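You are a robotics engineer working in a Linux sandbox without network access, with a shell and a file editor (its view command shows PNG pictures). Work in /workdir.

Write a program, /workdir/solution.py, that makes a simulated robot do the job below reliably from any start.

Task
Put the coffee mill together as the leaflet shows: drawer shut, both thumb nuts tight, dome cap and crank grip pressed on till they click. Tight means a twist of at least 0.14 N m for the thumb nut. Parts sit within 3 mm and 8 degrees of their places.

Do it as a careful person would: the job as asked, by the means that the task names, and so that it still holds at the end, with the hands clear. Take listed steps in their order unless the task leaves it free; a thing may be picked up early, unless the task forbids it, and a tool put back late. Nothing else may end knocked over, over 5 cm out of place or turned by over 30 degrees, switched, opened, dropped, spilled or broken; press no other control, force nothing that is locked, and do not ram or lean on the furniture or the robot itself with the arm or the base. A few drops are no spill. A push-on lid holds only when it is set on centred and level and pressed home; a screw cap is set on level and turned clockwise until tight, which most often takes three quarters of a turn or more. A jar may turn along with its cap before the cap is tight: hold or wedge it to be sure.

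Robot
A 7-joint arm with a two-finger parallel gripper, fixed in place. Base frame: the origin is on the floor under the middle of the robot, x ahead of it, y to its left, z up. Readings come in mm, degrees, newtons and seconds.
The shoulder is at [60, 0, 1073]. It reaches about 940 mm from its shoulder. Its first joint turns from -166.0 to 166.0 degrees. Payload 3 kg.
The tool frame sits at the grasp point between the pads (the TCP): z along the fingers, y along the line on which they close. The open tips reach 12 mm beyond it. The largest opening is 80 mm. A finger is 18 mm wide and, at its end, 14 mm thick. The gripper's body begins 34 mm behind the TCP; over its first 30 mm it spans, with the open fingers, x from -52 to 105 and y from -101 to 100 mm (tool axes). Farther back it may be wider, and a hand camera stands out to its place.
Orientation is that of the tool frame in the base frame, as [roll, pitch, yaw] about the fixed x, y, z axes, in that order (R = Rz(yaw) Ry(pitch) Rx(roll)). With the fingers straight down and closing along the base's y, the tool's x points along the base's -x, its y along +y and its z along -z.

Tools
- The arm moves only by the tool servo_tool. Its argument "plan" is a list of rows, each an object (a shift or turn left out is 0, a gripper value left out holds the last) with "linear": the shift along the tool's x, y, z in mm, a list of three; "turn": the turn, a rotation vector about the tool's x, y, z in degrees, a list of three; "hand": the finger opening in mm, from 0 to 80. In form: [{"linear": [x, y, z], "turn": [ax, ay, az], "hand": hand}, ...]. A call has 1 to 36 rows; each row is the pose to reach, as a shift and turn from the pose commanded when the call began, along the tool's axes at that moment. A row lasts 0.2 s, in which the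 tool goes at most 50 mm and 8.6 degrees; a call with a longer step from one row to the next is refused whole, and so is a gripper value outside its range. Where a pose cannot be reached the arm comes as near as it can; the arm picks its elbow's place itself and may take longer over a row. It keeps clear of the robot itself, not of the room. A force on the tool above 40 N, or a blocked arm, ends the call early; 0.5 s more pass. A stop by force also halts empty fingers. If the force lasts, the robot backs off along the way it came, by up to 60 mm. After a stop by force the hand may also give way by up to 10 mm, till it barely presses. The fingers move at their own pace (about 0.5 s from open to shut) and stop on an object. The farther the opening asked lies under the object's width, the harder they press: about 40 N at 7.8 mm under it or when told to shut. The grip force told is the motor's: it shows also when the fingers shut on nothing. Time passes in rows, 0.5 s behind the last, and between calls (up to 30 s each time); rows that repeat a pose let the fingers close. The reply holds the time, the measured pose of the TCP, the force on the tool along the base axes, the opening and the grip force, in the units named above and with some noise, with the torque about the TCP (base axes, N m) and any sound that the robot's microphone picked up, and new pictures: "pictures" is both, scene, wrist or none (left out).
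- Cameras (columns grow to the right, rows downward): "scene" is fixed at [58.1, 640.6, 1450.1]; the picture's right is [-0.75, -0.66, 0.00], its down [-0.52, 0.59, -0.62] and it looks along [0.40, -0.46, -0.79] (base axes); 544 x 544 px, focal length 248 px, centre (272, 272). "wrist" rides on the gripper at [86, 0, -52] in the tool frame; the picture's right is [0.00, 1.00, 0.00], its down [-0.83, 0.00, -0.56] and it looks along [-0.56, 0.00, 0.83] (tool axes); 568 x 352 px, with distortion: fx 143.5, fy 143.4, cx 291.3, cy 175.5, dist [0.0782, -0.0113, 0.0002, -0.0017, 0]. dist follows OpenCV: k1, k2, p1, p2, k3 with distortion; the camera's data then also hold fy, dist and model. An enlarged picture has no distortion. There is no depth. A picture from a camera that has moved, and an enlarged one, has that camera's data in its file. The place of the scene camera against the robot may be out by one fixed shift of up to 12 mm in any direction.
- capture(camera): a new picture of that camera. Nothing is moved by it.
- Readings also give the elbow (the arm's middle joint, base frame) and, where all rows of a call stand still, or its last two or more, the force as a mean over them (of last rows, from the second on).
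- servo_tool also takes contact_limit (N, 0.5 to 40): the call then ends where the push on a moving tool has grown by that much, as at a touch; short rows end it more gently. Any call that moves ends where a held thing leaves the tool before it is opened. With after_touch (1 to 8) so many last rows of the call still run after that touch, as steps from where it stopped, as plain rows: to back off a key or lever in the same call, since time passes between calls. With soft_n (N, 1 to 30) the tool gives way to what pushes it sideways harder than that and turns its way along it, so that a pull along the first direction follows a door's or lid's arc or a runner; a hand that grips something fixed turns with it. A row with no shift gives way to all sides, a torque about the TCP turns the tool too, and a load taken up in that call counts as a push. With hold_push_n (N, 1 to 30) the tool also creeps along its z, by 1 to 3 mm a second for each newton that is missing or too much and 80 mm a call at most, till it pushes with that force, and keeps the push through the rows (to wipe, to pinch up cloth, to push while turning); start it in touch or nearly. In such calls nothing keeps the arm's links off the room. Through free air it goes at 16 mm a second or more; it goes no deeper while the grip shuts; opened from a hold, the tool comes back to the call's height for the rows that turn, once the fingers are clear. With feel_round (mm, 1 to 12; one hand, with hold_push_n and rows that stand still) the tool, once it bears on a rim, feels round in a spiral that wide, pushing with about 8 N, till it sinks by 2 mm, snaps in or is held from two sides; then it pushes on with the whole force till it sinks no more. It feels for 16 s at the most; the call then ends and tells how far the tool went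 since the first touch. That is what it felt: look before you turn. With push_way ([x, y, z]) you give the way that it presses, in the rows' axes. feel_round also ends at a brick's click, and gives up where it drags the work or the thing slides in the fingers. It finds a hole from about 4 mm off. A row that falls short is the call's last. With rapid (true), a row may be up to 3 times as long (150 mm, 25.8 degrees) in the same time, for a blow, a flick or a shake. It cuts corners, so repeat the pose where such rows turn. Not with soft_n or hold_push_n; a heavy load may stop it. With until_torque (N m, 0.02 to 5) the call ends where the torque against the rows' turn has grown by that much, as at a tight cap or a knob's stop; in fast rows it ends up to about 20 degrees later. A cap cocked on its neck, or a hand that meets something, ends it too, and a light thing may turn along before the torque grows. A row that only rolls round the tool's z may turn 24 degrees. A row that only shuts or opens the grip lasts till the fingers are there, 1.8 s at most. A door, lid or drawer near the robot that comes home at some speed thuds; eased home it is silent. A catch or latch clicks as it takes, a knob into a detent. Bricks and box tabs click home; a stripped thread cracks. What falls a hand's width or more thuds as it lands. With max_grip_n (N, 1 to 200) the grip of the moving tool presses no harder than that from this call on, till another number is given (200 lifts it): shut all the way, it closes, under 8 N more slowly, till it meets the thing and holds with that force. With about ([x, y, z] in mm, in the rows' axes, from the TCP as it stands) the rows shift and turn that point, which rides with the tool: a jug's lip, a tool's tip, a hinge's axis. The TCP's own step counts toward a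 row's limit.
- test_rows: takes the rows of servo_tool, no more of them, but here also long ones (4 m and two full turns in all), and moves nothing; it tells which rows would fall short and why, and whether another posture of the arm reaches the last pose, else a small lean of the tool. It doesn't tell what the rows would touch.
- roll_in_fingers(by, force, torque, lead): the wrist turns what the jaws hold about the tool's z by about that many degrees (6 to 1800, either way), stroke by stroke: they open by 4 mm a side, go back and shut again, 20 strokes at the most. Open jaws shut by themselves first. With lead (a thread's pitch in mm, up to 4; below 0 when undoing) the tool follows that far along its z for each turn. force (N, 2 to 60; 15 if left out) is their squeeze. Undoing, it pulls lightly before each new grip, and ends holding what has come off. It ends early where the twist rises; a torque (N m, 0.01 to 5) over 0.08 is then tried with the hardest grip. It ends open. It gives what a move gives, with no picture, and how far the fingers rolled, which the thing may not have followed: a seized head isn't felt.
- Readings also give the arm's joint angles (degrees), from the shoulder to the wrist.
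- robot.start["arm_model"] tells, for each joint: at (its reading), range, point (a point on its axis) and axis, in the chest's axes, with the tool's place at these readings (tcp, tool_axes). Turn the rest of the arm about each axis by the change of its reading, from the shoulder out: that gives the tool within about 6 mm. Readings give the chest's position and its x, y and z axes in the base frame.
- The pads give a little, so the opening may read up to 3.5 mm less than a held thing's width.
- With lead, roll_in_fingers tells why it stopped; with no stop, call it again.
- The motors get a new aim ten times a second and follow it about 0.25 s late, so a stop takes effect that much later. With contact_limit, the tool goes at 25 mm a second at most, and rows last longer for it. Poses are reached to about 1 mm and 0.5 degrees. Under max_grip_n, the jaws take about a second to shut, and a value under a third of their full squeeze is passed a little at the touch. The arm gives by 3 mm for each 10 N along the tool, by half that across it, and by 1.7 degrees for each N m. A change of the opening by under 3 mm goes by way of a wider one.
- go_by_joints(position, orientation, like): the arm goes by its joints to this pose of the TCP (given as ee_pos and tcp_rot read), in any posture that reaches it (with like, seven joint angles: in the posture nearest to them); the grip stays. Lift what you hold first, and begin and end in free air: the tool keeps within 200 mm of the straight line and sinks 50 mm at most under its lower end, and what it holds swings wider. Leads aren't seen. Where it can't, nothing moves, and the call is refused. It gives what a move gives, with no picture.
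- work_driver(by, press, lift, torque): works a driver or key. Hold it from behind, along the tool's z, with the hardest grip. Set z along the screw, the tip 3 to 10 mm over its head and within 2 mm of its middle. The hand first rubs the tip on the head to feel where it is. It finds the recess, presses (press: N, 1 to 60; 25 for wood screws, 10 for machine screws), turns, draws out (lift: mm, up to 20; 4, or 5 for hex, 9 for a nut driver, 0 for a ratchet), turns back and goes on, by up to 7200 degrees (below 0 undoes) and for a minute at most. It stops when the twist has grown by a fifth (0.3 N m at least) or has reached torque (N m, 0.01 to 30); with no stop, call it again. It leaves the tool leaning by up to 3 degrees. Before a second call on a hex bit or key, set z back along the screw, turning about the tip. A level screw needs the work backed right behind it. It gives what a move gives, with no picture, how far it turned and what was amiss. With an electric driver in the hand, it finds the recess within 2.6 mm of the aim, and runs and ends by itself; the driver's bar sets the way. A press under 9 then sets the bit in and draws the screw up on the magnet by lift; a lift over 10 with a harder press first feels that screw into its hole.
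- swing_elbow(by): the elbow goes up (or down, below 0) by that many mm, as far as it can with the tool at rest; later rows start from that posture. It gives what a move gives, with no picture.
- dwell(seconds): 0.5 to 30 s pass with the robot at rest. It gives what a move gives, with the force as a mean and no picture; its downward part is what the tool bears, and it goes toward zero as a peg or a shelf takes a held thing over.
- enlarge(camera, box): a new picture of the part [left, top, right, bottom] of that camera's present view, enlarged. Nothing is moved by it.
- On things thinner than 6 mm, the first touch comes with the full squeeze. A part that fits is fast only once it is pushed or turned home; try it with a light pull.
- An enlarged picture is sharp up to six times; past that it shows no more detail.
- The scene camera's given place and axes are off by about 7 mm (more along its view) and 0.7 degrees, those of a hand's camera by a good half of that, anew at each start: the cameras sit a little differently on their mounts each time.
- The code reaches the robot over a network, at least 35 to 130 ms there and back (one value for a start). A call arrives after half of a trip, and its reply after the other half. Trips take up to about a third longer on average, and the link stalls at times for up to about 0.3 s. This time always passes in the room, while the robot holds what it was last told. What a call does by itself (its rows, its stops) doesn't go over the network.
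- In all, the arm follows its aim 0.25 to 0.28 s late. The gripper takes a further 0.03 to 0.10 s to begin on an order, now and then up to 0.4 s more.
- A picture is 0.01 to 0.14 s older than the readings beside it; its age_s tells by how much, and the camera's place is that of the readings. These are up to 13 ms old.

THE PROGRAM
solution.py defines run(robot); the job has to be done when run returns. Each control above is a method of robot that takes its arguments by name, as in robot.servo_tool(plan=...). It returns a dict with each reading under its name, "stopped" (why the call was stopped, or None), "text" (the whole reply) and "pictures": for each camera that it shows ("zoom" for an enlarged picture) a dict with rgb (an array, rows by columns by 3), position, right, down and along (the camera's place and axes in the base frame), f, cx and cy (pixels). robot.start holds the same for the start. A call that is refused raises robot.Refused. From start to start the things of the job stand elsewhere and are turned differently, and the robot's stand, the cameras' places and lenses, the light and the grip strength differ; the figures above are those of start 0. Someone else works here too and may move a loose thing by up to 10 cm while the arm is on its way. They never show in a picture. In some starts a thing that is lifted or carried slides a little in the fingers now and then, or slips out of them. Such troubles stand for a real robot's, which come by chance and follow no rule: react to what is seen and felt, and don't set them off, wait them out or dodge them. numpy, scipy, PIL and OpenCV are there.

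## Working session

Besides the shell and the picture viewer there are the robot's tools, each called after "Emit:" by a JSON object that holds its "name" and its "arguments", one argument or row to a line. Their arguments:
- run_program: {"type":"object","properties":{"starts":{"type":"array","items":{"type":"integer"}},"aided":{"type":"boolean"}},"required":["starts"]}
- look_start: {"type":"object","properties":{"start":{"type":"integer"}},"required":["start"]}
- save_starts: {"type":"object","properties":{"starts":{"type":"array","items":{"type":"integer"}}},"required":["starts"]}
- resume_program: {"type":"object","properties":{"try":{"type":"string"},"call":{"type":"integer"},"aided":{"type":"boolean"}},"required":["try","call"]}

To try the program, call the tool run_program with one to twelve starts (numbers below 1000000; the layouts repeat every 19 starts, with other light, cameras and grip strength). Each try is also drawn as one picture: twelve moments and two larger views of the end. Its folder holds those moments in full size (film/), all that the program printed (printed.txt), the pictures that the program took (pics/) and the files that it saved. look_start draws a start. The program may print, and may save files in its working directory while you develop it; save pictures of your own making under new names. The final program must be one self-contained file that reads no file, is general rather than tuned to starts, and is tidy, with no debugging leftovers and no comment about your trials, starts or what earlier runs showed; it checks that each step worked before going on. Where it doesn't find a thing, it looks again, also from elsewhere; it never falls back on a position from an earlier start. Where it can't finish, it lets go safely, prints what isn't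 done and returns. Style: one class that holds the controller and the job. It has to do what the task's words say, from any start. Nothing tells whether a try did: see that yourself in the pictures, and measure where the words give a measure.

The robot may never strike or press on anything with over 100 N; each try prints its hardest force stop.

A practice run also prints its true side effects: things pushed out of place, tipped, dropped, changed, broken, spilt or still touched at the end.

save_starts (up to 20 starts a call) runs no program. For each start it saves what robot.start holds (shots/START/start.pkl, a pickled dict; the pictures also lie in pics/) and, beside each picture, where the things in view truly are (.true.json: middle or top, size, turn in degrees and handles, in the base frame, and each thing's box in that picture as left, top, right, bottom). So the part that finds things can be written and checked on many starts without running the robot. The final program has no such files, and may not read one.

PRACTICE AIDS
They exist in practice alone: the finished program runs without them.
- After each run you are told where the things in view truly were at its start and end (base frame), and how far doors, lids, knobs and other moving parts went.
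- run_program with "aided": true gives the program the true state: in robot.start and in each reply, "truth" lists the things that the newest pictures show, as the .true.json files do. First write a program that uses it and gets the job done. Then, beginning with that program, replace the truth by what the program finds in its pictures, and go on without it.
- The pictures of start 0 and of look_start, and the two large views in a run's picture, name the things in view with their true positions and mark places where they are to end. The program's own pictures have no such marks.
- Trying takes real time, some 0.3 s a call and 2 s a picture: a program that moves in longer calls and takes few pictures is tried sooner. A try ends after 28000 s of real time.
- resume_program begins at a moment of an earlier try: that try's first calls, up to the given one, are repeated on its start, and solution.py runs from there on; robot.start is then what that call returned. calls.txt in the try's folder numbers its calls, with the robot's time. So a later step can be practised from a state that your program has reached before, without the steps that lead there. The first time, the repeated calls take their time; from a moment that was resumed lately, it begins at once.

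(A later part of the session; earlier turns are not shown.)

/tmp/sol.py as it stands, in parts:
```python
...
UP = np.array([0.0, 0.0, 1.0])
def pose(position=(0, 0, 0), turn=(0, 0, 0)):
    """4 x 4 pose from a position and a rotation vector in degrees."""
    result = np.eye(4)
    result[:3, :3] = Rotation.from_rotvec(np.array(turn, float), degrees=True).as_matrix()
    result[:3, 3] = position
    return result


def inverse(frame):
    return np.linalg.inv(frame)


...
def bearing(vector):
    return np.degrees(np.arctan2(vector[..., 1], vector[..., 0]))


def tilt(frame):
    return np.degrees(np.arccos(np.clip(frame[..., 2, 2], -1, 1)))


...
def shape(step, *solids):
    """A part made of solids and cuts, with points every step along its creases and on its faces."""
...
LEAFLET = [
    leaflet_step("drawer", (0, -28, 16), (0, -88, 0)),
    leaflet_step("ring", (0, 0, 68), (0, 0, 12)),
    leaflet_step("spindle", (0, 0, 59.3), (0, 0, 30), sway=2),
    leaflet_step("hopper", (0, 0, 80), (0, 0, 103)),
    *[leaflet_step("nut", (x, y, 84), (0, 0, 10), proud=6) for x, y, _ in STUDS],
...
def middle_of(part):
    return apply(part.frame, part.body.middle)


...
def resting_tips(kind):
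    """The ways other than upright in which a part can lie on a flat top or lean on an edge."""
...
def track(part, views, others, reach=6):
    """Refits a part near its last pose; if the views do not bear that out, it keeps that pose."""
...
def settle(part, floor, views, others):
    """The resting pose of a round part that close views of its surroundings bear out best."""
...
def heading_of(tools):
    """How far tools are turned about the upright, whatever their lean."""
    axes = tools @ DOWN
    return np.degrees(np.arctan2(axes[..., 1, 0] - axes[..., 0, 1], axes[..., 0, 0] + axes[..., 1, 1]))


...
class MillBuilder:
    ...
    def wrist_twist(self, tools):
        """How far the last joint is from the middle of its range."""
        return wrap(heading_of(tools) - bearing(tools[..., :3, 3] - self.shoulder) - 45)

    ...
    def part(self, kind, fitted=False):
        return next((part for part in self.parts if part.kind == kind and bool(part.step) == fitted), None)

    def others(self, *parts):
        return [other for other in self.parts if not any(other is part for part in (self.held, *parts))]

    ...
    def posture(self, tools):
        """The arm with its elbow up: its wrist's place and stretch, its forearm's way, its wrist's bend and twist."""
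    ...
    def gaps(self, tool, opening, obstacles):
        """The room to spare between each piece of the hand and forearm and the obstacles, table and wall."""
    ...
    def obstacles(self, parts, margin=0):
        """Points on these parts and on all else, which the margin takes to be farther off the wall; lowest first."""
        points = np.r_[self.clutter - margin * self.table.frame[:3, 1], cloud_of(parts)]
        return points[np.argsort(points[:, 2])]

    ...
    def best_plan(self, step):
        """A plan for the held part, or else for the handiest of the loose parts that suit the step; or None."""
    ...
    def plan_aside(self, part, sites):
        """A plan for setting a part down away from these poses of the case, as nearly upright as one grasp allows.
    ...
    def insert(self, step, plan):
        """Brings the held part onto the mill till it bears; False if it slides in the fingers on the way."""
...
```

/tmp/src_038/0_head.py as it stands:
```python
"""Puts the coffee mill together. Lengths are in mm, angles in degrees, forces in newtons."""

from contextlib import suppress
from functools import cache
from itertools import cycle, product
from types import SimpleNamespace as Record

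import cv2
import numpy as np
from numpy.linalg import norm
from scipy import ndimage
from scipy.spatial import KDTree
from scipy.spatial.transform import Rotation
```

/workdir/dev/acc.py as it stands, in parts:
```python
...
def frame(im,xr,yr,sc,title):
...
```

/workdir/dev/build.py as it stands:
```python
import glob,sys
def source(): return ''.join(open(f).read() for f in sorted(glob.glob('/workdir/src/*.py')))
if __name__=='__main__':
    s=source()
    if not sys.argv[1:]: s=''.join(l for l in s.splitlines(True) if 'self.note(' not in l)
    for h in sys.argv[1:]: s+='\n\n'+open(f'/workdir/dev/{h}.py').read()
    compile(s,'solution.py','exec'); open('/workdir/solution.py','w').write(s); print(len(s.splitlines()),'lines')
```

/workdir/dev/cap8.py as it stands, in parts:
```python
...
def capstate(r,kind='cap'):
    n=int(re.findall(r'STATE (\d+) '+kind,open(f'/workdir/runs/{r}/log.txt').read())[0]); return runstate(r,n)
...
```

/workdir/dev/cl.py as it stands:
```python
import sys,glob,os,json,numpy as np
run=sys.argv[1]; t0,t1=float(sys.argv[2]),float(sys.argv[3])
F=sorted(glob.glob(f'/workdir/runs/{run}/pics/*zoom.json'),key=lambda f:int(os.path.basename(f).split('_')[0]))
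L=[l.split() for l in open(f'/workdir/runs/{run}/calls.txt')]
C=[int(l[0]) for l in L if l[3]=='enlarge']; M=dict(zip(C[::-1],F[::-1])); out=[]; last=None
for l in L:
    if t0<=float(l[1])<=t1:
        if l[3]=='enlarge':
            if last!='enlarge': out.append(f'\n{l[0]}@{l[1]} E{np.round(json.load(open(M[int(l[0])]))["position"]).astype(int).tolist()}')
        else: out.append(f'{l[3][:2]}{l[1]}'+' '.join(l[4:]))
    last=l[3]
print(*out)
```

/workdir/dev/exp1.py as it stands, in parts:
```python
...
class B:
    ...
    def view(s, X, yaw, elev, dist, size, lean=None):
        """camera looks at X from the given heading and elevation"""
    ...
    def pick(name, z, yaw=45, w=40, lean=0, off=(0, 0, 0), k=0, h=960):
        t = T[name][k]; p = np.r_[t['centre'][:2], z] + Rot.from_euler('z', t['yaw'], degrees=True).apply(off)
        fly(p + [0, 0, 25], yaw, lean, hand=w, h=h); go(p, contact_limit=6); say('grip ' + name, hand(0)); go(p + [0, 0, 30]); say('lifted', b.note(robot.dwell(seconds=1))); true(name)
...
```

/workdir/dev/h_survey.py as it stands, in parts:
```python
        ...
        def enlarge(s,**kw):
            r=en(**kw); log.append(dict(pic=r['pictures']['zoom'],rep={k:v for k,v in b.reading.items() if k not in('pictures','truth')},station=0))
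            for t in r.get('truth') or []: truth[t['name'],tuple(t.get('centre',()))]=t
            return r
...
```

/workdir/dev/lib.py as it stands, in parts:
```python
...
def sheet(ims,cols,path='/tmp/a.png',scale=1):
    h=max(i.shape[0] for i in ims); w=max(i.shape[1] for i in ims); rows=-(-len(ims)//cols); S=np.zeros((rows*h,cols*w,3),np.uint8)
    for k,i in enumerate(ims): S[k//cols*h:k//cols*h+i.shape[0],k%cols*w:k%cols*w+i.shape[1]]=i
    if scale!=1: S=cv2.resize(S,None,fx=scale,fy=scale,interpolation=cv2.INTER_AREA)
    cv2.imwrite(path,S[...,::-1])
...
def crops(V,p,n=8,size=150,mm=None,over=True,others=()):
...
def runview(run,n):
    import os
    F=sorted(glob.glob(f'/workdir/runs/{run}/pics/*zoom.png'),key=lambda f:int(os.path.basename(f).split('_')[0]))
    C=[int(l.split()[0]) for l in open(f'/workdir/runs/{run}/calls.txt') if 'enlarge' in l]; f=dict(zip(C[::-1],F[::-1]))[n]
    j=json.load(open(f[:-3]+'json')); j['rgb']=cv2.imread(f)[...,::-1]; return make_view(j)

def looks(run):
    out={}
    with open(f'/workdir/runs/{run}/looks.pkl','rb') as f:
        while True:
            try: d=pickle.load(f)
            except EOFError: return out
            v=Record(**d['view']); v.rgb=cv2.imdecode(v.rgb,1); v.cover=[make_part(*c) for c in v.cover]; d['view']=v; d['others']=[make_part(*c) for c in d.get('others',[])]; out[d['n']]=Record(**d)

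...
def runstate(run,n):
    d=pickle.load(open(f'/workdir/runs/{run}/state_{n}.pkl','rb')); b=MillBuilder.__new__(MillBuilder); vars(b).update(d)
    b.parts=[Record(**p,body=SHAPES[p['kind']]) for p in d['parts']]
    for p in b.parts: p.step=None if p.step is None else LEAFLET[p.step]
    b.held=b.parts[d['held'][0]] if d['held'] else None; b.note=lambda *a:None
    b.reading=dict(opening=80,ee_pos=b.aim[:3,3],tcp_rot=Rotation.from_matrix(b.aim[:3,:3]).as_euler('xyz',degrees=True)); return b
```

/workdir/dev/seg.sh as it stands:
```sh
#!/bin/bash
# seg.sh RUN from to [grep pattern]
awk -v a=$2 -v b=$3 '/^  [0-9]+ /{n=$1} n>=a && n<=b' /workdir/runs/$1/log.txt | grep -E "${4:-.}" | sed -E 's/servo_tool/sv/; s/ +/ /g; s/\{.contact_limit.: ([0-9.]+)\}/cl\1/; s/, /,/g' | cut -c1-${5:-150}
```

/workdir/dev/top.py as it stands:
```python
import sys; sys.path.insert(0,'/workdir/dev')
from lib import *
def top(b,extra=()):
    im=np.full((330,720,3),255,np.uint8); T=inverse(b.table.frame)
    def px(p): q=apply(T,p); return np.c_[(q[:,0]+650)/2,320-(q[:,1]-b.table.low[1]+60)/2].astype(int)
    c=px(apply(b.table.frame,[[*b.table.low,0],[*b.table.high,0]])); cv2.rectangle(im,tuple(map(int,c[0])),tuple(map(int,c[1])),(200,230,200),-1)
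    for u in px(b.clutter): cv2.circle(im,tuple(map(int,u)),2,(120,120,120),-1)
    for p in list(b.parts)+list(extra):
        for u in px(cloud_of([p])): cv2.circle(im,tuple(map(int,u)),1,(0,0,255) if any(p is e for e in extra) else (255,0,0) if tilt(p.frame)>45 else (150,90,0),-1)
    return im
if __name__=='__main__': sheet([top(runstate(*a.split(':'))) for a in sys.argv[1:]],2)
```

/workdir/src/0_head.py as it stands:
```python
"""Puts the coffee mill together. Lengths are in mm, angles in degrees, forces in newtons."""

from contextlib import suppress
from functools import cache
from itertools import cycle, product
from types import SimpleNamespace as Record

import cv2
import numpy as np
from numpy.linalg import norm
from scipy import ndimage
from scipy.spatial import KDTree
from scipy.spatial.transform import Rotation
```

View /tmp/a.png

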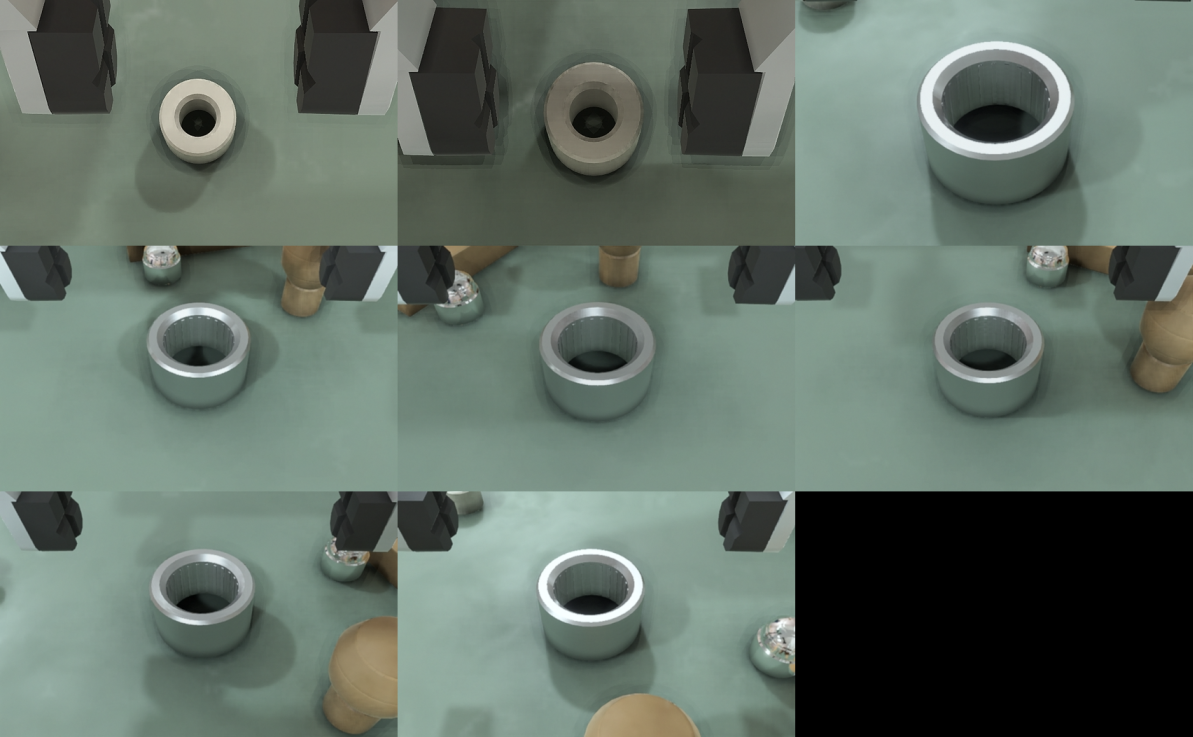

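```bash
cd /workdir && export OMP_NUM_THREADS=1 OPENBLAS_NUM_THREADS=1 && grep -n -E "ring|sleeve" src/b_shapes.py src/0_head.py src/e_finding.py | cut -c1-200; grep -n "HOLDS =" -B2 -A5 src/*.py | cut -c1-170; cat src/e_finding.py | sed -n '/^def resting_tips/,$p'
```

```text
src/b_shapes.py:41:    ring=shape(1.5, lathe([(13.1, 2), (15, 0), (18, 0), (19, 1), (19, 20), (18, 21), (15, 21), (13.1, 19)], "steel")),
src/b_shapes.py:44:    sleeve=shape(1, lathe([(4.3, 1), (5.3, 0), (9, 0.5), (9, 11.5), (5.3, 12), (4.3, 11)], "nylon")),
src/b_shapes.py:53:KIT = ("case", "hopper", "block", "drawer", "crank", "spindle", "grip", "wheel", "ring", "nut", "nut", "sleeve", "cap")
src/b_shapes.py:54:NAMES = dict(block="parts block", ring="burr ring", nut="thumb nut", wheel="setting wheel", cap="dome cap",
src/b_shapes.py:58:HOLDS = dict(case=(40.4, [70.5]), drawer=(56.5, [22]), ring=(38, [13]), spindle=(7.8, [95, 45]), hopper=(58.5, [33]),
src/b_shapes.py:59:             nut=(20.6, [7.5]), sleeve=(18, [2]), wheel=(33.6, [1]), crank=(19.8, [1.5]), cap=(18.8, [1]),
src/b_shapes.py:72:    leaflet_step("ring", (0, 0, 68), (0, 0, 12)),
src/b_shapes.py:76:    leaflet_step("sleeve", (0, 0, 138), (0, 0, 45), sway=2),
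src/b_shapes.py-56-
src/b_shapes.py-57-# Width at which a part is gripped, and the heights on it under which the finger tips may not go.
src/b_shapes.py:58:HOLDS = dict(case=(40.4, [70.5]), drawer=(56.5, [22]), ring=(38, [13]), spindle=(7.8, [95, 45]), hopper=(58.5, [33]),
src/b_shapes.py-59-             nut=(20.6, [7.5]), sleeve=(18, [2]), wheel=(33.6, [1]), crank=(19.8, [1.5]), cap=(18.8, [1]),
src/b_shapes.py-60-             grip=(26.5, [17]))
src/b_shapes.py-61-
src/b_shapes.py-62-
src/b_shapes.py-63-def leaflet_step(kind, seat, entry, proud=0, sway=1, droop=0):
def resting_tips(kind):
    """The ways other than upright in which a part can lie on a flat top or lean on an edge."""
    body = SHAPES[kind]
    ways = unit(lattice(*[np.arange(-12, 13)] * 3))
    ways = thin(ways[norm(ways, axis=1) > 0], 0.06)
    if body.round:
        ways = revolve(1.0, 0.0, np.radians(np.arange(-90, 91, 2)))[:, [0, 2, 1]]
    heights = ((body.skin[:, 0].mean(0) - body.cloud) @ ways.T).max(0)
    stable = [way for way, height in zip(ways, heights) if way[2] < 0.9 and height <= heights[ways @ way > 0.99].min()]
    tips = [pose(turn=turn_onto(way, UP) if way[2] > -0.999 else (0, 180, 0)) for way in stable]
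    return tips + [pose(turn=(0, lean, 0)) for lean in range(15, 80 if kind == "spindle" else 40, 12) if body.round]


def levels_over(floor, parts):
    """The heights over the table at which a small part can come to rest."""
    tops = dict(block=14, hopper=4, drawer=4, case=80)
    return {0} | {round(part.frame[2, 3] - floor + tops[part.kind]) for part in parts if part.kind in tops}


def rolled_over(part, level, slack):
    """A round part standing and in each of its lying poses, with its widest section over the same spot."""
    radii, heights = part.body.solids[0].corners.T
    waist = heights[radii > 0.97 * radii.max()].mean() * UP
    for tip in [np.eye(4)] + [tip for tip in resting_tips(part.kind) if tilt(tip) > 78]:
        for yaw in steps(0, 360, min(30, 400 / part.body.radius) if 5 < tilt(tip) < 175 else 360):
            frame = pose(turn=yaw * UP) @ grounded(part.body, tip)
            yield make_part(part.kind, pose((*apply(part.frame - frame, waist)[:2], level)) @ frame, slack)


def likeliest(fits):
    """The best of several fits, if there is any; one that rests squarely on a flat top counts for more."""
    return max(fits, key=lambda part: part.score * (1.12 if part.slack == STANDING else 1), default=None)


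def search(kind, space, views, others, tone):
    """The best fit of a kind of part: upright if that is borne out well, else in any resting pose."""
    floor, small = space.frame[2, 3], SHAPES[kind].round
    levels = levels_over(floor, others)
    frames = colour_guesses(kind, space, [np.eye(4)], [5] if kind == "spindle" else levels if small else [0])
    fits = best_fits([make_part(kind, frame) for frame in frames], 50 if small else 16, floor, views, others, tone)
    if fits and not small:
        fits = [best_turned(fits[0], views, others, tone)]
    if not (fits and fits[0].score > SURE) and kind not in ("case", "block"):
        frames = colour_guesses(kind, space, [np.eye(4)] + resting_tips(kind), levels)
        fits += best_fits([make_part(kind, frame, FREE) for frame in frames], 50, floor, views, others, tone)
        for part in sorted(fits, key=lambda part: -part.score)[:1]:
            if small:
                rolled = rolled_over(part, cloud_of([part])[:, 2].min(), FREE)
                fits += best_fits(rolled, 500, floor, views, others, tone)
            else:
                fits.append(best_turned(part, views, others, tone))
    return likeliest(fits)


def track(part, views, others, reach=6):
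    """Refits a part near its last pose; if the views do not bear that out, it keeps that pose."""
    before, span = part.frame, np.linspace(-reach, reach, 13)
    slide(part, views, others, lattice(span, span))
    fit([(part, views)], (1.2, 0.7, 0.4, 0.25), others)
    part.score = edge_score(part, views, others)
    if part.score < LIKELY:
        part.frame = before
    return part.score >= LIKELY


def settle(part, floor, views, others):
    """The resting pose of a round part that close views of its surroundings bear out best."""
    span, foot = np.arange(-18, 18.1, 1.2), cloud_of([part])[:, 2].min() - floor
    guesses = [guess for level in levels_over(floor, others) if abs(level - foot) < 12
               for guess in rolled_over(part, floor + level, STANDING) if is_borne(guess, floor, others)]
    guesses = sorted(guesses, key=lambda guess: -slide(guess, views, others, lattice(span, span)))[:10]
    guesses.append(make_part(part.kind, part.frame, part.slack))
    for guess, reach in product(guesses, (4, 2)):
        track(guess, views, others, reach)
    return likeliest(guesses)


def find_pads(view, tool):
    """Where the view shows the dark pads of the shut fingers, between their pale backs."""
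    pads, shifts = make_part("pads", tool, (3, 3, 3, 0.01, 0.01, 0.01)), lattice(*[range(-14, 15)] * 3)
    pale, dark = (look_up(view.tones, project(view, apply(tool, lattice([8.7], (-y, y), (-4, 2, 7))) + shifts[:, None]))
                  for y in (10.5, 6.5))
    contrast = pale[..., 2].min(1) - dark[..., 2].max(1)
    slide(pads, [view], [], shifts[contrast >= contrast.max() - 0.3])
    slide(pads, [view], [], shifts / 7)
    fit([(pads, [view])], (1, 0.6, 0.3))
    return pads.frame


def clutter_heights(views, tone, table, parts):
    """Cells of the table top, and how high whatever else stands there may be; leaflets lean back by the wall.

    A patch that lies wholly beside a tall part is table that this part hides."""
    axes = [np.arange(low, high, CELL) for low, high in zip(table.low, table.high)]
    cells = apply(table.frame, lattice(*axes, [0])).reshape(*map(len, axes), 3)
    taken = ndimage.median_filter(bare(views, tone, cells)[0] == 0, 5)
    points = cloud_of(parts)
    off_parts, off_tall = (KDTree(chosen[:, :2]).query(cells[..., :2])[0]
                           for chosen in (points, points[points[:, 2] > table.frame[2, 3] + 60]))
    taken = ndimage.binary_opening(taken & (off_parts > 12), np.ones((4, 4)))
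    taken = ndimage.binary_dilation(ndimage.binary_propagation(taken & (off_tall > 65), mask=taken))
    by_wall = axes[1] > table.high[1] - 140
    heights = 150.0 * taken
    heights[:, by_wall] = np.minimum(4 * CELL * np.cumsum(taken[:, by_wall], 1), 305)
    return cells, heights
```

```bash
cd /workdir && grep -E "STATE|TROUBLE" runs/042_start573/log.txt | tr '\n' ';' | cut -c1-900; echo; n=$(grep -E "STATE [0-9]+ sleeve" runs/042_start573/log.txt | head -1 | cut -d' ' -f2); sh dev/seg.sh 042_start573 $n $((n+17)) . 170; grep -E "STATE|TROUBLE" runs/042_start579/log.txt | tr '\n' ';' | cut -c1-400
```

```text
STATE 61 drawer;STATE 142 ring;STATE 173 spindle;STATE 240 hopper;TROUBLE 250 hopper RuntimeError('the hopper left the fingers') lose_hold < act < follow < move < pick_up < put_on;STATE 319 hopper;STATE 351 nut;STATE 612 nut;STATE 853 sleeve;STATE 880 wheel;TROUBLE 894 wheel RuntimeError('the setting wheel left the fingers') lose_hold < act < follow < move < travel < insert < put_on;STATE 959 wheel;STATE 1011 crank;STATE 1038 cap;STATE 1094 grip;TROUBLE 1098 grip RuntimeError('the crank grip is not where it was') require < sight < grip < pick_up < put_on;STATE 1164 stock;STATE 1164 grip;STATE 1227 crank;STATE 1232 cap;STATE 1275 drawer;

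 854 sv 3 1085.20 [589.2,374.4,957.3] F [0.3,0.3,-0.9] M -0.01 o 32.20 q 34 24 2 103 -1 53 -19 
 855 sv 24 1090.70 [677.1,618.7,955.9] F [-0.2,0.1,0.5] M -0.01 o 32.20 q 28 59 27 62 -40 30 -157 
 856 sv 5 1092.20 [681.4,621.6,798.2] F [-1.0,-0.5,0.1] M 0.01 o 32.20 q 33 79 23 47 -42 23 -158 
 track 857 sleeve 1 True 0.87 [0.16 0.61 0.01] [-0. 0. 0.]
 858 sv 2 1093.40 [677.3,620.1,797.5] F [-0.2,-0.8,0.0] M 0.00 o 32.20 q 33 77 22 50 -42 22 -157 
 859 sv 15 cl4 1097.00 [675.8,619.9,757.9] F [0.8,-0.1,-0.4] M -0.01 o 32.20 q 34 84 22 43 -42 22 -158 
 track 860 sleeve 1 True 0.76 [ 0.27 -0.66 0.02] [-0. 0. -0.]
 861 sv 2 1098.10 [678.3,620.8,757.8] F [0.7,-0.3,-0.3] M 0.03 o 32.20 q 35 86 22 40 -41 22 -159 
 862 sv 3 1099.40 [678.0,620.9,757.4] F [-0.2,0.6,0.6] M 0.00 o 17.00 q 35 86 22 40 -41 22 -159 
 863 sv 7 1101.40 [676.9,620.3,783.1] F [-0.4,0.5,0.2] M 0.02 o 17.00 q 33 80 22 48 -42 22 -157 
hyp 0.46 0.62 [-0.15 0.15 -0.38] [ 0.02 -0.01 -0.04]
 hold 864 sleeve 0.62 [-0.2 0.2 -0.4] [ 0.05 -0. 0.03] true-est [ 0.14 0.62 -0.46] tilt 0 0.06
 865 sv 8 1104.00 [676.2,620.5,979.3] F [0.4,0.5,0.7] M 0.01 o 17.00 q 28 57 28 62 -39 32 -158 
 866 sv 10 1106.60 [652.0,384.3,978.6] F [0.5,-0.8,-0.7] M 0.00 o 17.00 q 38 27 0 101 -48 44 -86 
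 track 867 hopper 1 True 0.80 [ 0.15 0.15 -0. ] [ 0. -0. -0.]
hyp 0.63 0.63 [-0.1 0. 0.08] [-0.01 -0. 0. ]
 hold 868 sleeve 0.63 [0.01 0.03 0. ] [-0.01 -0. -0.02] true-est [0.05 0.63 0.24] tilt 0 0.23
 869 sv 13 cl8 1110.50 [655.6,385.9,945.9] F [-0.3,-0.5,-0.1] M -0.01 o 17.00 q 38 30 -1 100 -50 42 -84 
hyp 0.66 0.66 [ 0.08 -0. -0.05] [ 0. -0. -0.]
 hold 870 sleeve 0.66 [0.01 0. 0. ] [ 0. -0. 0.] true-est [ 0.83 0.14 -0.06] tilt 0 0.22
 track 871 hopper 1 True 0.80 [ 0.04 -0.27 -0. ] [ 0. -0. -0.03]
STATE 63 drawer;STATE 118 ring;STATE 148 spindle;STATE 176 hopper;STATE 208 nut;STATE 447 nut;STATE 866 sleeve;STATE 894 wheel;STATE 922 crank;STATE 949 cap;STATE 982 grip;STATE 1044 crank;STATE 1048 cap;STATE 1090 drawer;
```

```bash
cd /workdir && sed -n '1,/^def resting_tips/p' src/e_finding.py | sed -n '/^def colour_guesses/,$p'; sed -n 1,52p src/b_shapes.py | cut -c1-130 | grep -n -i -E "def |round|symm|revers"; grep -n -E "LIKELY|SURE" src/*.py | head -3; grep -h TROUBLE runs/03*/log.txt runs/04*/log.txt | sed -E "s/.*Error\('([^']*)'.*/\1/" | sort | uniq -c | sort -rn
```

```text
def colour_guesses(kind, space, tips, levels):
    """Poses at which the part would cover cells of its colour, the likeliest first.

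    The part is tipped in each given way, turned all round and set on each level."""
    body, guesses = SHAPES[kind], []
    shares = space.shares[body.solids[0].colour]
    too_wide = int(min((body.high - body.low)[:2]) / CELL) + 3
    too_long = int(2 * body.radius / CELL) + 6
    filled = ndimage.grey_closing(shares, (3, 3, 1))
    shares = shares - 0.9 * np.max([ndimage.grey_opening(filled, size)
                                    for size in ((too_wide, too_wide, 1), (too_long, 1, 1), (1, too_long, 1))], 0)
    shares -= 0.6 * ndimage.uniform_filter(shares, (int(3 * body.radius / CELL),) * 2 + (1,))
    rim = int(body.radius / CELL) + 1
    padded = np.pad(shares, ((rim, rim), (rim, rim), (0, 0))).transpose(2, 0, 1).copy()
    for tip, level in product(tips, levels):
        skin = body.skin[body.colours == body.solids[0].colour]
        skin = apply(tip, skin[skin[:, 1] @ tip[2, :3] > -0.3, 0] - body.middle)
        skin = skin[np.linspace(0, len(skin) - 1, 97).astype(int)]
        height = level - apply(tip, body.skin[:, 0] - body.middle)[:, 2].min()
        even = body.round and abs(tip[2, 2]) > 0.99
        turns = [pose(turn=(0, 0, yaw)) for yaw in steps(0, 360, 360 if even else np.degrees(CELL / body.radius))]
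        scores = np.zeros((len(turns),) + shares.shape[:2], np.float32)
        for score, turn in zip(scores, turns):
            for x, y, z in np.rint((apply(turn, skin) + height * UP) / CELL + (rim, rim, 0)).astype(int):
                score += padded[min(z, len(padded) - 1), x:x + score.shape[0], y:y + score.shape[1]] / len(skin)
        peaks = (scores == ndimage.maximum_filter(scores, 3, mode="wrap")) & (scores > 0.02)
        for turn, x, y in np.argwhere(peaks)[np.argsort(-scores[peaks])[:100]]:
            frame = space.frame @ pose((x * CELL, y * CELL, height)) @ turns[turn] @ tip @ pose(-body.middle)
            guesses.append((scores[turn, x, y], frame))
    return [frame for _, frame in sorted(guesses, key=lambda guess: -guess[0])]


def overlaps(part, others):
    """Whether a good share of the part would lie inside one of the others."""
    points = apply(part.frame, part.body.skin[::3, 0] - 1.5 * part.body.skin[::3, 1])
    return any((depth_in(other.body.solids, apply(inverse(other.frame), points)) > 0).mean() > 0.25 for other in others
               if norm(middle_of(other) - middle_of(part)) < other.body.radius + part.body.radius)


def is_borne(part, floor, others):
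    """Whether the part's foot is on the table or over another part."""
    points = cloud_of([part])
    foot = points[points[:, 2] < points[:, 2].min() + 1].mean(0)
    return foot[2] < floor + 3 or any((np.abs(apply(inverse(other.frame), foot) - other.body.middle)
                                       < other.body.high - other.body.middle)[:2].all() for other in others)


def best_fits(guesses, tries, floor, views, others, tone):
    """Tries guessed parts against the edges in the views; gives the fitted ones that can rest so, the best first."""
    parts = []
    for part in guesses:
        alike = sum(norm(middle_of(part) - middle_of(other)) < 0.6 * part.body.radius for other in parts)
        if alike < max(4, tries // 8) and is_borne(part, floor, others) and not overlaps(part, others):
            parts.append(part)
        if len(parts) == tries:
            break
    if parts and parts[0].slack == STANDING:
        span = np.arange(-6, 6.1, 1.2)
        changes = lattice(span, span, [0], [0], [0], [0] if parts[0].body.round else (-3, -1.5, 0, 1.5, 3))
        parts = sorted(parts, key=lambda part: -slide(part, views, others, changes))[:6]
    for part in parts:
        fit([(part, views)], (4, 3, 2) * (part.slack == FREE) + (1.5, 1, 0.6, 0.4), others)
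        rate(part, views, others, tone)
    return sorted((part for part in parts if is_borne(part, floor + 2, others) and not overlaps(part, others)),
                  key=lambda part: -part.score)


def best_turned(part, views, others, tone):
    """Tells apart the quarter turns of a part that cover nearly the same space."""
    twins = [make_part(part.kind, part.frame, part.slack) for _ in range(4 if part.kind in ("case", "hopper") else 2)]
    for index, twin in enumerate(twins):
        nudge(twin, np.r_[0, 0, 0, part.frame[:3, 2] * index * 360 / len(twins)])
        fit([(twin, views)], (2, 1, 0.6, 0.4), others)
        rate(twin, views, others, tone)
    if part.kind == "case":
        return max(twins, key=lambda twin: (colour_votes(twin, views, others, tone, "brass") - 0.25).sum())
    return max(twins, key=lambda twin: twin.score)


def grounded(body, tip):
    """The pose of a body that is tipped in this way and touches the level zero."""
    return pose(-apply(tip, body.skin[:, 0])[:, 2].min() * UP) @ tip


def resting_tips(kind):
src/e_finding.py:14:LIKELY, SURE = 0.26, 0.36
src/e_finding.py:196:    if not (fits and fits[0].score > SURE) and kind not in ("case", "block"):
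src/e_finding.py:214:    if part.score < LIKELY:
     24 the dome cap does not sit as it should
     17 the hand cannot get at the spindle
     10 there is no room for the hand
      9 the spindle is not where it was
      7 the dome cap is not where it was
      6 the case left the fingers
      6 the arm fell short
      6 fake move
      5 the thumb nut is not where it was
      5 the burr ring left the fingers
      4 the thumb nut does not get tight
      4 the setting wheel left the fingers
      4 the hopper left the fingers
      4 the drawer left the fingers
      3 the hand cannot get at the dome cap
      3 the drawer is not where it was
      2 the thumb nut left the fingers
      2 the sleeve does not go on
      2 the fingers missed the dome cap
      2 the dome cap left the fingers
      2 the crank is not where it was
      2 the crank grip is not where it was
      1 the spindle does not go on
      1 the sleeve left the fingers
      1 the sleeve is not where it was
      1 the setting wheel is not where it was
      1 the hopper is not where it was
      1 the hopper does not go on
      1 the fingers missed the spindle
      1 the drawer does not sit as it should
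      1 the crank left the fingers
      1 the crank grip left the fingers
      1 the case met something
      1 the burr ring is not where it was
      1 TROUBLE ring RuntimeError("something is in the hand's way")
      1 TROUBLE 872 spindle RuntimeError("something is in the hand's way") creep < grip < pick_up < put_on < put_on
      1 TROUBLE 863 cap RuntimeError("something is in the hand's way") creep < grip < pick_up < put_on
      1 TROUBLE 725 nut RuntimeError("something is in the hand's way") creep < grip < pick_up < set_aside < put_on
      1 TROUBLE 659 nut RuntimeError("something is in the hand's way") creep < grip < pick_up < set_aside < put_on
      1 TROUBLE 606 spindle RuntimeError("something is in the hand's way") creep < grip < pick_up < put_on < put_on
      1 TROUBLE 595 spindle RuntimeError("something is in the hand's way") creep < grip < pick_up < set_aside < put_on < put_on
      1 TROUBLE 1221 cap RuntimeError("something is in the hand's way") creep < grip < pick_up < put_on
      1 TROUBLE 1179 cap RuntimeError("something is in the hand's way") creep < grip < pick_up < set_aside < put_on
      1 TROUBLE 1155 cap RuntimeError("something is in the hand's way") creep < grip < pick_up < put_on
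      1 TROUBLE 1148 nut RuntimeError("something is in the hand's way") creep < tighten
```

```bash
cd /workdir && export OMP_NUM_THREADS=1 OPENBLAS_NUM_THREADS=1 && sed -n 1,52p src/b_shapes.py; python3 - <<'E'
import sys; sys.path.insert(0,'dev')
from lib import *
b=runstate('042_start579',118); p=b.part('ring')
V=[runview('041_start579',n) for n in (122,203,207,211,215,219)]
for v in V: v.frame=v.told@b.mount_error; v.cover=[]
track(p,V[:1],b.others(p)); print(p.score); ims=crops(V[:1],p,1,300,30)
p.frame=pose((283,534,p.frame[2,3])); s=settle(p,b.table.frame[2,3],V[1:],b.others(p)); print('settle',s.score,tilt(s.frame),middle_of(s))
track(p,V[1:],b.others(p)); print(p.score); ims+=crops(V[3:],p,3,300,30)
L=looks('042_start573'); ims+=[cv2.resize(L[n].view.rgb[::-1,::-1][:,108:460],(300,300)) for n in (860,864)]+[cv2.resize(runview('041_start573',932).rgb[::-1,::-1][:,108:460],(300,300))]
print(L[860].view.told[:3,3],runview('041_start573',932).told[:3,3],L[860].view.told[:3,2],runview('041_start573',932).told[:3,2])
sheet(ims,4)
for k in ('ring','sleeve','wheel','nut','cap','grip','spindle'): print(k,[round(float(tilt(t))) for t in resting_tips(k)])
E
```

```text
# ---------------------------------------------------------------- the kit

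STUDS = [(46, 46, 80), (-46, -46, 80)]
CRANK_THROW = 75.5
CRANK_DROOP = 3.3
CRANK_SAG = pose((0, 0, 0.6), (0, CRANK_DROOP, 0))
DRAWER_LEFT_OUT = 22
THREAD_PITCH = 1
NUT_TORQUE, LEAST_NUT_TORQUE = 0.21, 0.17
PRESS_FORCE = 16

SHAPES = dict(
    case=shape(3, box((-68, 68), (-68, 68), (0, 16), "walnut"),
               box((-59.9, 59.9), (-59.9, 59.9), (16, 79.8), "walnut"),
               box((-29, 29), (-59.9, 30), (16, 50), "walnut", cut=True),
               box((-25, 25), (-60.3, -59.9), (52.4, 66), "brass"),
               lathe([(0, 58), (4.5, 58), (4.5, 68), (19.6, 68), (19.6, 80), (0, 80)], "any", cut=True),
               *[lathe([(0, 0), (3, 0), (3, 12.5), (2, 14), (0, 14)], "brass", at=stud) for stud in STUDS]),
    block=shape(4, box((-85, 85), (-60, 60), (0, 14), "beech")),
    hopper=shape(2, box((-58, 58), (-58, 58), (0.3, 3.7), "brass"),
                 lathe([(20, 3.7), (23.5, 3.7), (23.5, 12), (28.7, 25), (29.4, 51), (28.9, 52), (27, 52), (26.5, 26),
                        (20, 13)], "brass"),
                 lathe([(4.4, 42), (9.5, 42), (9.5, 58), (4.4, 58)], "brass"),
                 box((-28, -8), (-4, 4), (47.5, 50.8), "brass"), box((8, 28), (-4, 4), (47.5, 50.8), "brass"),
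                 *[lathe([(0, 0), (radius, 0), (radius, 3.7), (0, 3.7)], "any", at=(x, y, 0), cut=True)
                   for x, y, radius in ((46, 46, 3.8), (-46, -46, 3.8), (0, 0, 20))]),
    drawer=shape(2, box((-27.9, 27.9), (-32, 56), (0, 31.9), "beech"),
                 box((-28.3, 28.3), (-40, -32), (0, 35.4), "beech"),
                 box((-24.1, 24.1), (-32, 52), (4, 31.9), "beech", cut=True),
                 lathe([(0, 0), (2.3, 0), (2.3, 6), (8, 9.5), (8, 13.3), (5.2, 15.7), (0, 16)], "brass",
                       at=(0, -40, 18), turn=(90, 0, 0))),
    spindle=shape(1.5, lathe([(0, 0), (4, 0), (4, 9.3), (11.5, 9.3), (11.5, 14), (5.6, 30), (4, 30), (4, 122.8),
                              (2.8, 124), (0, 124)], "nickel")),
    crank=shape(1.5, box((8, 68), (-6, 6), (0, 5), "iron"),
                lathe([(4.3, 0), (9.9, 0), (9.9, 15.7), (5.2, 16), (4.3, 15)], "iron"),
                lathe([(0, 0), (9.5, 0), (9.5, 5.4), (0, 5.4)], "iron", at=(CRANK_THROW, 0, 0)),
                lathe([(0, 5.4), (3.8, 5.4), (3.8, 18.5), (3, 19.5), (0, 19.5)], "any", at=(CRANK_THROW, 0, 0))),
    grip=shape(1, lathe([(0, 0), (8.9, 0), (8.9, 14.5), (13, 21.6), (13.3, 31.3), (10, 36.5), (0, 39)], "beech")),
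    nut=shape(1, lathe([(3.25, 1), (4.35, 0), (6.7, 0), (6.7, 6.9), (9.95, 6.9), (9.95, 18), (4.35, 18), (3.25, 17)],
                       "brass")),
    ring=shape(1.5, lathe([(13.1, 2), (15, 0), (18, 0), (19, 1), (19, 20), (18, 21), (15, 21), (13.1, 19)], "steel")),
    wheel=shape(1.5, lathe([(4.3, 1), (5.3, 0), (16.4, 0), (16.8, 1), (16.8, 8), (16.4, 9), (5.3, 9), (4.3, 8)],
                           "steel")),
    sleeve=shape(1, lathe([(4.3, 1), (5.3, 0), (9, 0.5), (9, 11.5), (5.3, 12), (4.3, 11)], "nylon")),
    cap=shape(1, lathe([(0, 8.4), (4.3, 8.4), (4.3, 0.9), (5.2, 0), (9.5, 0), (9.5, 9), (9.1, 9.4), (8.8, 11.1),
                        (7.6, 13.4), (4.8, 16.2), (0, 17.2)], "steel")),
    pads=shape(0.7, box((-8.1, 8.7), (-6.9, 6.9), (-5.9, 9.2), "iron"),
               box((7.9, 8.7), (-8.35, 8.35), (-5.9, 9.2), "iron")),
    finger=shape(6, box((-9.5, 9.5), (-0.5, 14), (-7.5, 10.5), "any"), box((-10, 10), (5, 20), (-14, -7.5), "any"),
                 box((-11, 11), (10, 27), (-37, -14), "any"), box((-21, 21), (-45, 100), (-60, -30), "any")),
)

0.82332691146082
settle 0.7497828769036872 0.0020772030326786342 [282.83 532.93 750.78]
0.7497900364365737
[704.4 646.1 851.1] [710.1 635.2 856.5] [ 0.02  0.02 -1.  ] [ 0.03  0.01 -1.  ]
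ring [180, 90, 15, 27, 39]
sleeve [180, 90, 15, 27, 39]
wheel [180, 86, 15, 27, 39]
nut [180, 90, 66, 15, 27, 39]
cap [180, 170, 110, 90, 15, 27, 39]
grip [170, 80, 15, 27, 39]
spindle [94, 15, 27, 39, 51, 63, 75]
```

View /tmp/a.png

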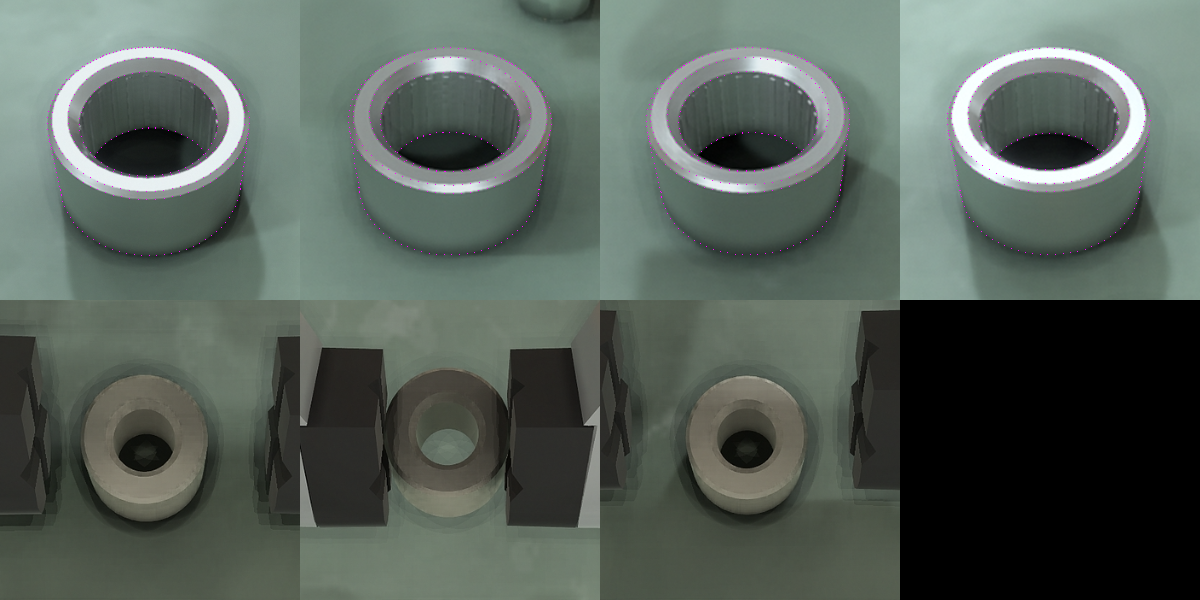

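```bash
cd /workdir && export OMP_NUM_THREADS=1 OPENBLAS_NUM_THREADS=1 && grep -E "^  75 " runs/042_start578/log.txt | cut -c130-400; grep -h -o -E "row [0-9]+: .*" runs/03*/log.txt runs/04*/log.txt | sed -E 's/[0-9]+/N/g' | cut -c1-170 | sort | uniq -c | sort -rn | head -12; grep -l "crank is not where" runs/0*/log.txt runs/0*/printed.txt; cat > dev/cr8.py <<'E'
import sys; sys.path.insert(0,'/workdir/dev')
from cap8 import *
def show(b,pl):
    if not pl: print(None); return
    p=pl.part; a=b.posture(pl.pick); h=inverse(p.frame)@pl.pick
    print('cost',round(pl.cost,1),'pos',pl.pick[:3,3],'head',round(heading_of(pl.pick)),'rel',round(heading_of(h)),'pitch',round(np.degrees(np.arcsin(pl.pick[2,0]))),'open',pl.opening,'off',pl.offset[1,3],'bend',round(a.bend),'twist',round(a.twist),round(b.wrist_twist(pl.pick)),'stretch',round(float(a.stretch)))
    print('  gaps',np.round(b.gaps(pl.pick@pl.offset,pl.opening,b.obstacles(b.others(p)))))
if __name__=='__main__':
  b=capstate('040_start407','crank'); c=b.part('case'); print(c.frame[:3,3],bearing(c.frame[:3,0]))
  ch=pose((428,286,c.frame[2,3]),139*UP)@inverse(c.frame)
  for p in b.parts:
    if p.step or p.kind=='case': p.frame=ch@p.frame
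  st=[s for s in LEAFLET if s.kind=='crank'][0]; p=b.part('crank')
  for f in (p.frame,pose((578.8,357.8,p.frame[2,3]),-79*UP)):
    p.frame=f; show(b,b.best_plan(st))
    try: show(b,b.plan_aside(p,[c.frame]))
    except RuntimeError as e: print(e)
  sheet([top(b)],1)
E
python3 dev/cr8.py
```

```text
tool passed its limit at 40 N (the readings are from after the stop); the commanded pose is now the measured one 
    970 row N: TOUCH; the commanded pose now lies on the row's line, as far along as the tool got 
    201 row N: the torque grew by the amount asked; the commanded pose is now the measured one 
     32 row N: TOUCH; the commanded pose now lies on the row's line, as far along as the tool got HEARD snap
     21 row N: the held thing left the tool; the commanded pose is now the measured one 
     10 row N: the held thing left the tool; the commanded pose is now the measured one HEARD thud
      3 row N: the force on the tool passed its limit at N N (the readings are from after the stop); the commanded pose is now the measured one 
runs/023_start9/log.txt
runs/037_start217/log.txt
runs/023_start9/printed.txt
runs/036_start217/printed.txt
runs/037_start217/printed.txt
runs/041_start578/printed.txt
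runs/041_start597/printed.txt
[447.27 348.16 740.24] -54.28578550120517
cost 13.4 pos [560.82 372.84 756.57] head -168 rel -115 pitch 0 open 80 off 26.6 bend 30 twist 110 110 stretch 547
  gaps [41. 43. 22. 22. 31. 31. 17. 18. 20. -2. 22.  1. 44.  3. 28. 28. 13. 28.]
cost 9.1 pos [558.92 369.32 756.57] head 62 rel 115 pitch 0 open 80 off -26.6 bend 30 twist -20 -20 stretch 544
  gaps [51. 37. 22. 22. 31. 31. 22. 22. 19.  9. 21.  9. 59. 19. 28. 28. 27. 28.]
cost 13.1 pos [578.8  357.8  756.57] head -19 rel 60 pitch 0 open 80 off -26.6 bend 31 twist -99 -99 stretch 553
  gaps [35. 20. 22. 21. 27. 25.  3.  3. 57.  8. 24.  2. 43.  5. 28. 28.  5. 28.]
cost 3.7 pos [580.74 361.3  756.57] head 61 rel 140 pitch 0 open 33.8 off 0.0 bend 31 twist -19 -19 stretch 557
  gaps [55. 42. 22. 22. 31. 31. 21. 21. 18.  4. 16.  9. 55. 18. 28. 28. 28. 28.]
```

View /tmp/a.png

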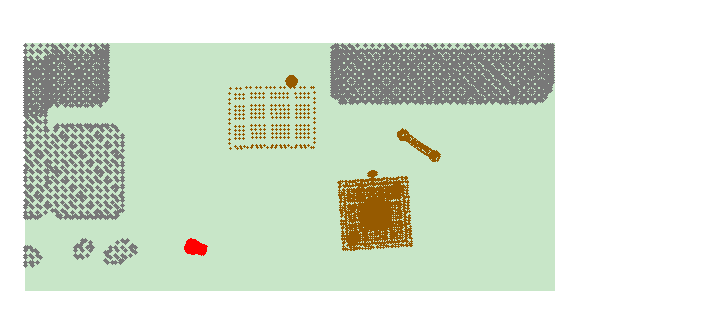

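```bash
cd /workdir && ls runs/041_start578/film; python3 - <<'E'
import cv2,glob,numpy as np
F=sorted(glob.glob('/workdir/runs/041_start578/film/*'))
ims=[cv2.imread(f) for f in (F[8],F[11])]; print(ims[0].shape)
h=ims[0].shape[0]
cv2.imwrite('/tmp/a.png',np.hstack([cv2.resize(i[int(.1*h):int(.7*h),int(.35*h):],None,fx=600/(.65*h),fy=600/(.65*h),interpolation=cv2.INTER_CUBIC) for i in ims]))
E
tail -8 runs/041_start578/calls.txt; python3 dev/cl.py 041_start578 1120 1150
```

```text
00_0s.png
01_78s.png
02_124s.png
03_206s.png
04_323s.png
05_493s.png
06_674s.png
07_919s.png
08_1135s.png
09_1467s.png
10_1726s.png
11_2079s.png
(400, 640, 3)
1523 2036.5 s enlarge
1524 2036.7 s enlarge
1525 2036.8 s enlarge
1526 2066.3 s servo_tool
1527 2071.3 s servo_tool
1528 2073.9 s servo_tool
1529 2075.2 s servo_tool
1530 2079.2 s servo_tool
se1121.3 se1123.1 
782@1123.2 E[537, 285, 852] se1124.5 se1128.1 se1134.5 
786@1134.6 E[536, 289, 809] se1136.1 se1138.6 se1140.2 se1142.2 se1144.5 se1145.5 
793@1145.6 E[548, 91, 1043] se1149.7
```

View /tmp/a.png

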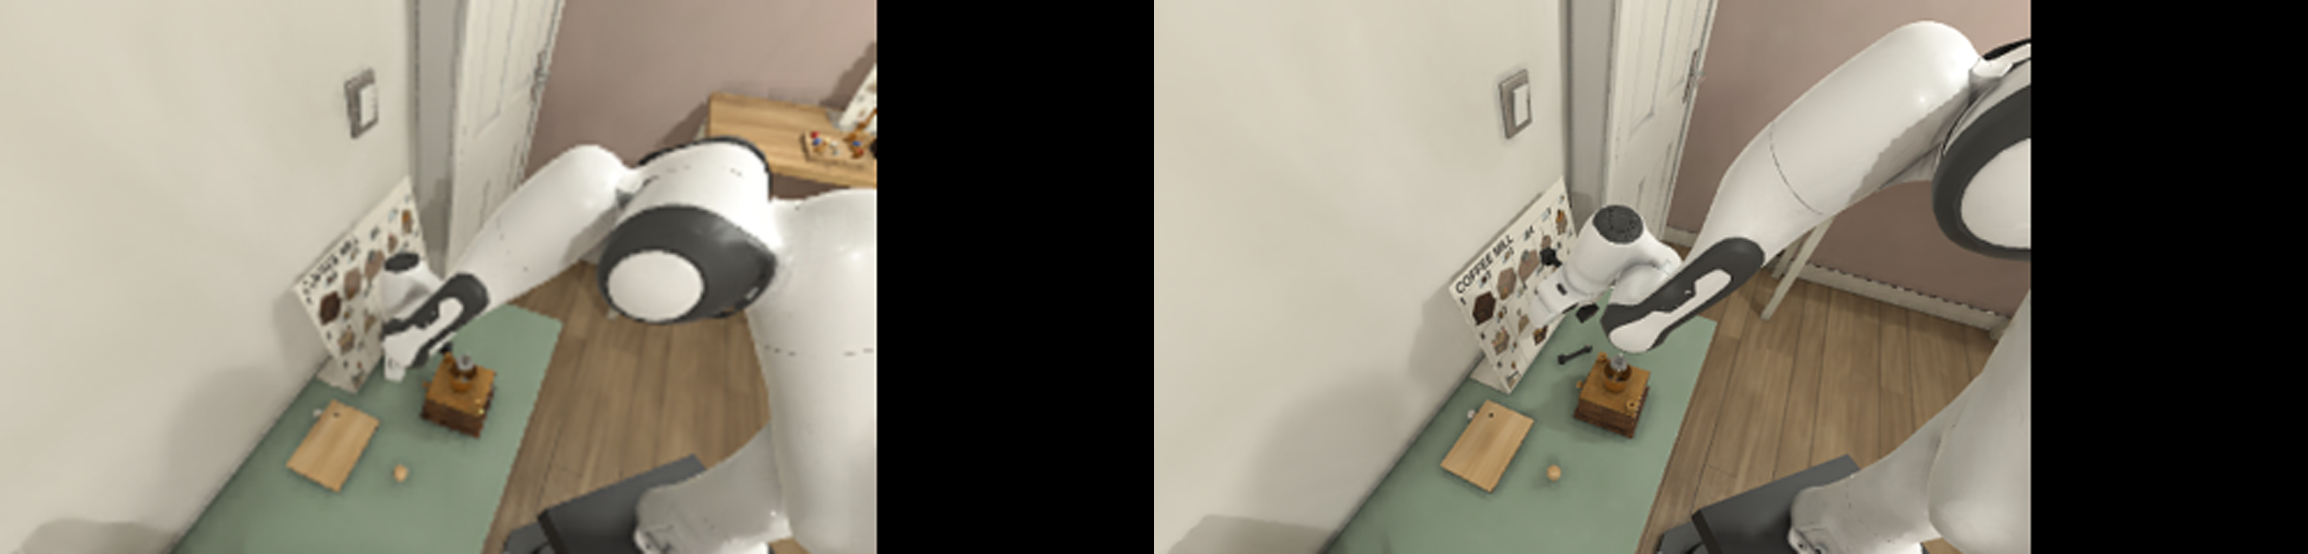

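```bash
cd /workdir && sed -n 852,862p runs/041_start578/calls.txt | tr '\n' ';' && cat > solution.py <<'E'
def run(robot):
    print(robot.start["text"][:1200])
    robot.capture(camera="wrist")
    robot.enlarge(camera="scene", box=[230, 130, 430, 330])
E
```

```text
852 1185.3 s enlarge;853 1185.4 s enlarge;854 1185.5 s enlarge;855 1185.7 s enlarge;856 1185.8 s enlarge;857 1216.3 s servo_tool;858 1221.6 s servo_tool;859 1223.4 s servo_tool;860 1224.6 s servo_tool;861 1227.0 s servo_tool;862 1228.2 s servo_tool;
```

Emit:
{"name": "resume_program", "arguments": {
  "try": "041_start578",
  "call": 859
}}

```text
start 578: the program ran to its end; ended at 1224 s after 2 calls; force stops 0; side effects: cm spindle is still touched; picture: runs/043_start578/film.png
truly, at the start (base frame, mm): coffee mill case middle [446.0, 292.0, 787.0], turned 129.0 degrees; burr ring middle [340.0, 665.0, 750.0], turned -85.0 degrees; mill spindle middle [478.0, 552.0, 807.0], turned -44.0 degrees; bean hopper middle [632.0, 180.0, 769.0], turned -22.0 degrees; spindle sleeve middle [237.0, 502.0, 746.0], turned -74.0 degrees; setting wheel middle [140.0, 594.0, 744.0], turned 68.0 degrees; mill crank middle [583.0, 344.0, 750.0], turned -53.0 degrees; mill drawer middle [275.0, 385.0, 758.0], turned 49.0 degrees; thumb nut middle [501.0, 136.0, 749.0], turned -126.0 degrees; thumb nut middle [408.0, 153.0, 749.0], turned 93.0 degrees; crank grip middle [308.0, 459.0, 759.0], turned -122.0 degrees
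truly, at the end (base frame, mm): coffee mill case middle [428.0, 286.0, 787.0], turned 139.0 degrees; burr ring middle [428.0, 287.0, 818.0], turned -113.0 degrees; bean hopper middle [427.0, 287.0, 849.0], turned -41.0 degrees; mill crank middle [586.0, 321.0, 750.0], turned -79.0 degrees; mill drawer middle [445.0, 307.0, 774.0], turned 139.0 degrees; thumb nut middle [363.0, 282.0, 833.0], turned -158.0 degrees; crank grip middle [308.0, 459.0, 759.0], turned -122.0 degrees; leaflet middle [712.0, 394.0, 888.0], turned -45.0 degrees; parts block middle [418.0, 569.0, 747.0], turned -44.0 degrees; light switch rocker middle [838.0, 343.0, 1193.0], turned to 7.0 degrees (shut -7.0, open 7.0)
truly, parts that move: light switch rocker turns from -7 (shut) to 7 (open) degrees: 7 at the start, 7 to 7 on the way, 7 at the end
clock: 1223.4
ee_pos: [593.3, 336.8, 828.5]
tcp_rot: [179.9, -24.2, 21.2]
ft_force: [0.2, 0.8, 0.1]
moment: [0.01, 0.01, -0.01]
opening: 79.9
finger_force: 0.0
joint angles: [37.8, 31.6, -7.7, 123.6, -20.7, 1.3, -148.6]
elbow: [250.0, 136.7, 1297.9]
joints allow a turn about the tool's z of: [340.0, -90.0]
the forearm leant on something, up to 55 N
chest position: [-0.3, -0.1, 1073.1]
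chest axes: [[1.0, 0.0, 0.0003], [0.0, 1.0, 0.0001], [-0.0003, -0.0001, 1.0]]
hardest press of base, trunk or arm so far: 32 N
stops so far: 1
stopped in row 6: the arm was blocked (forearm on something outside); the commanded pose is now the measured one
```

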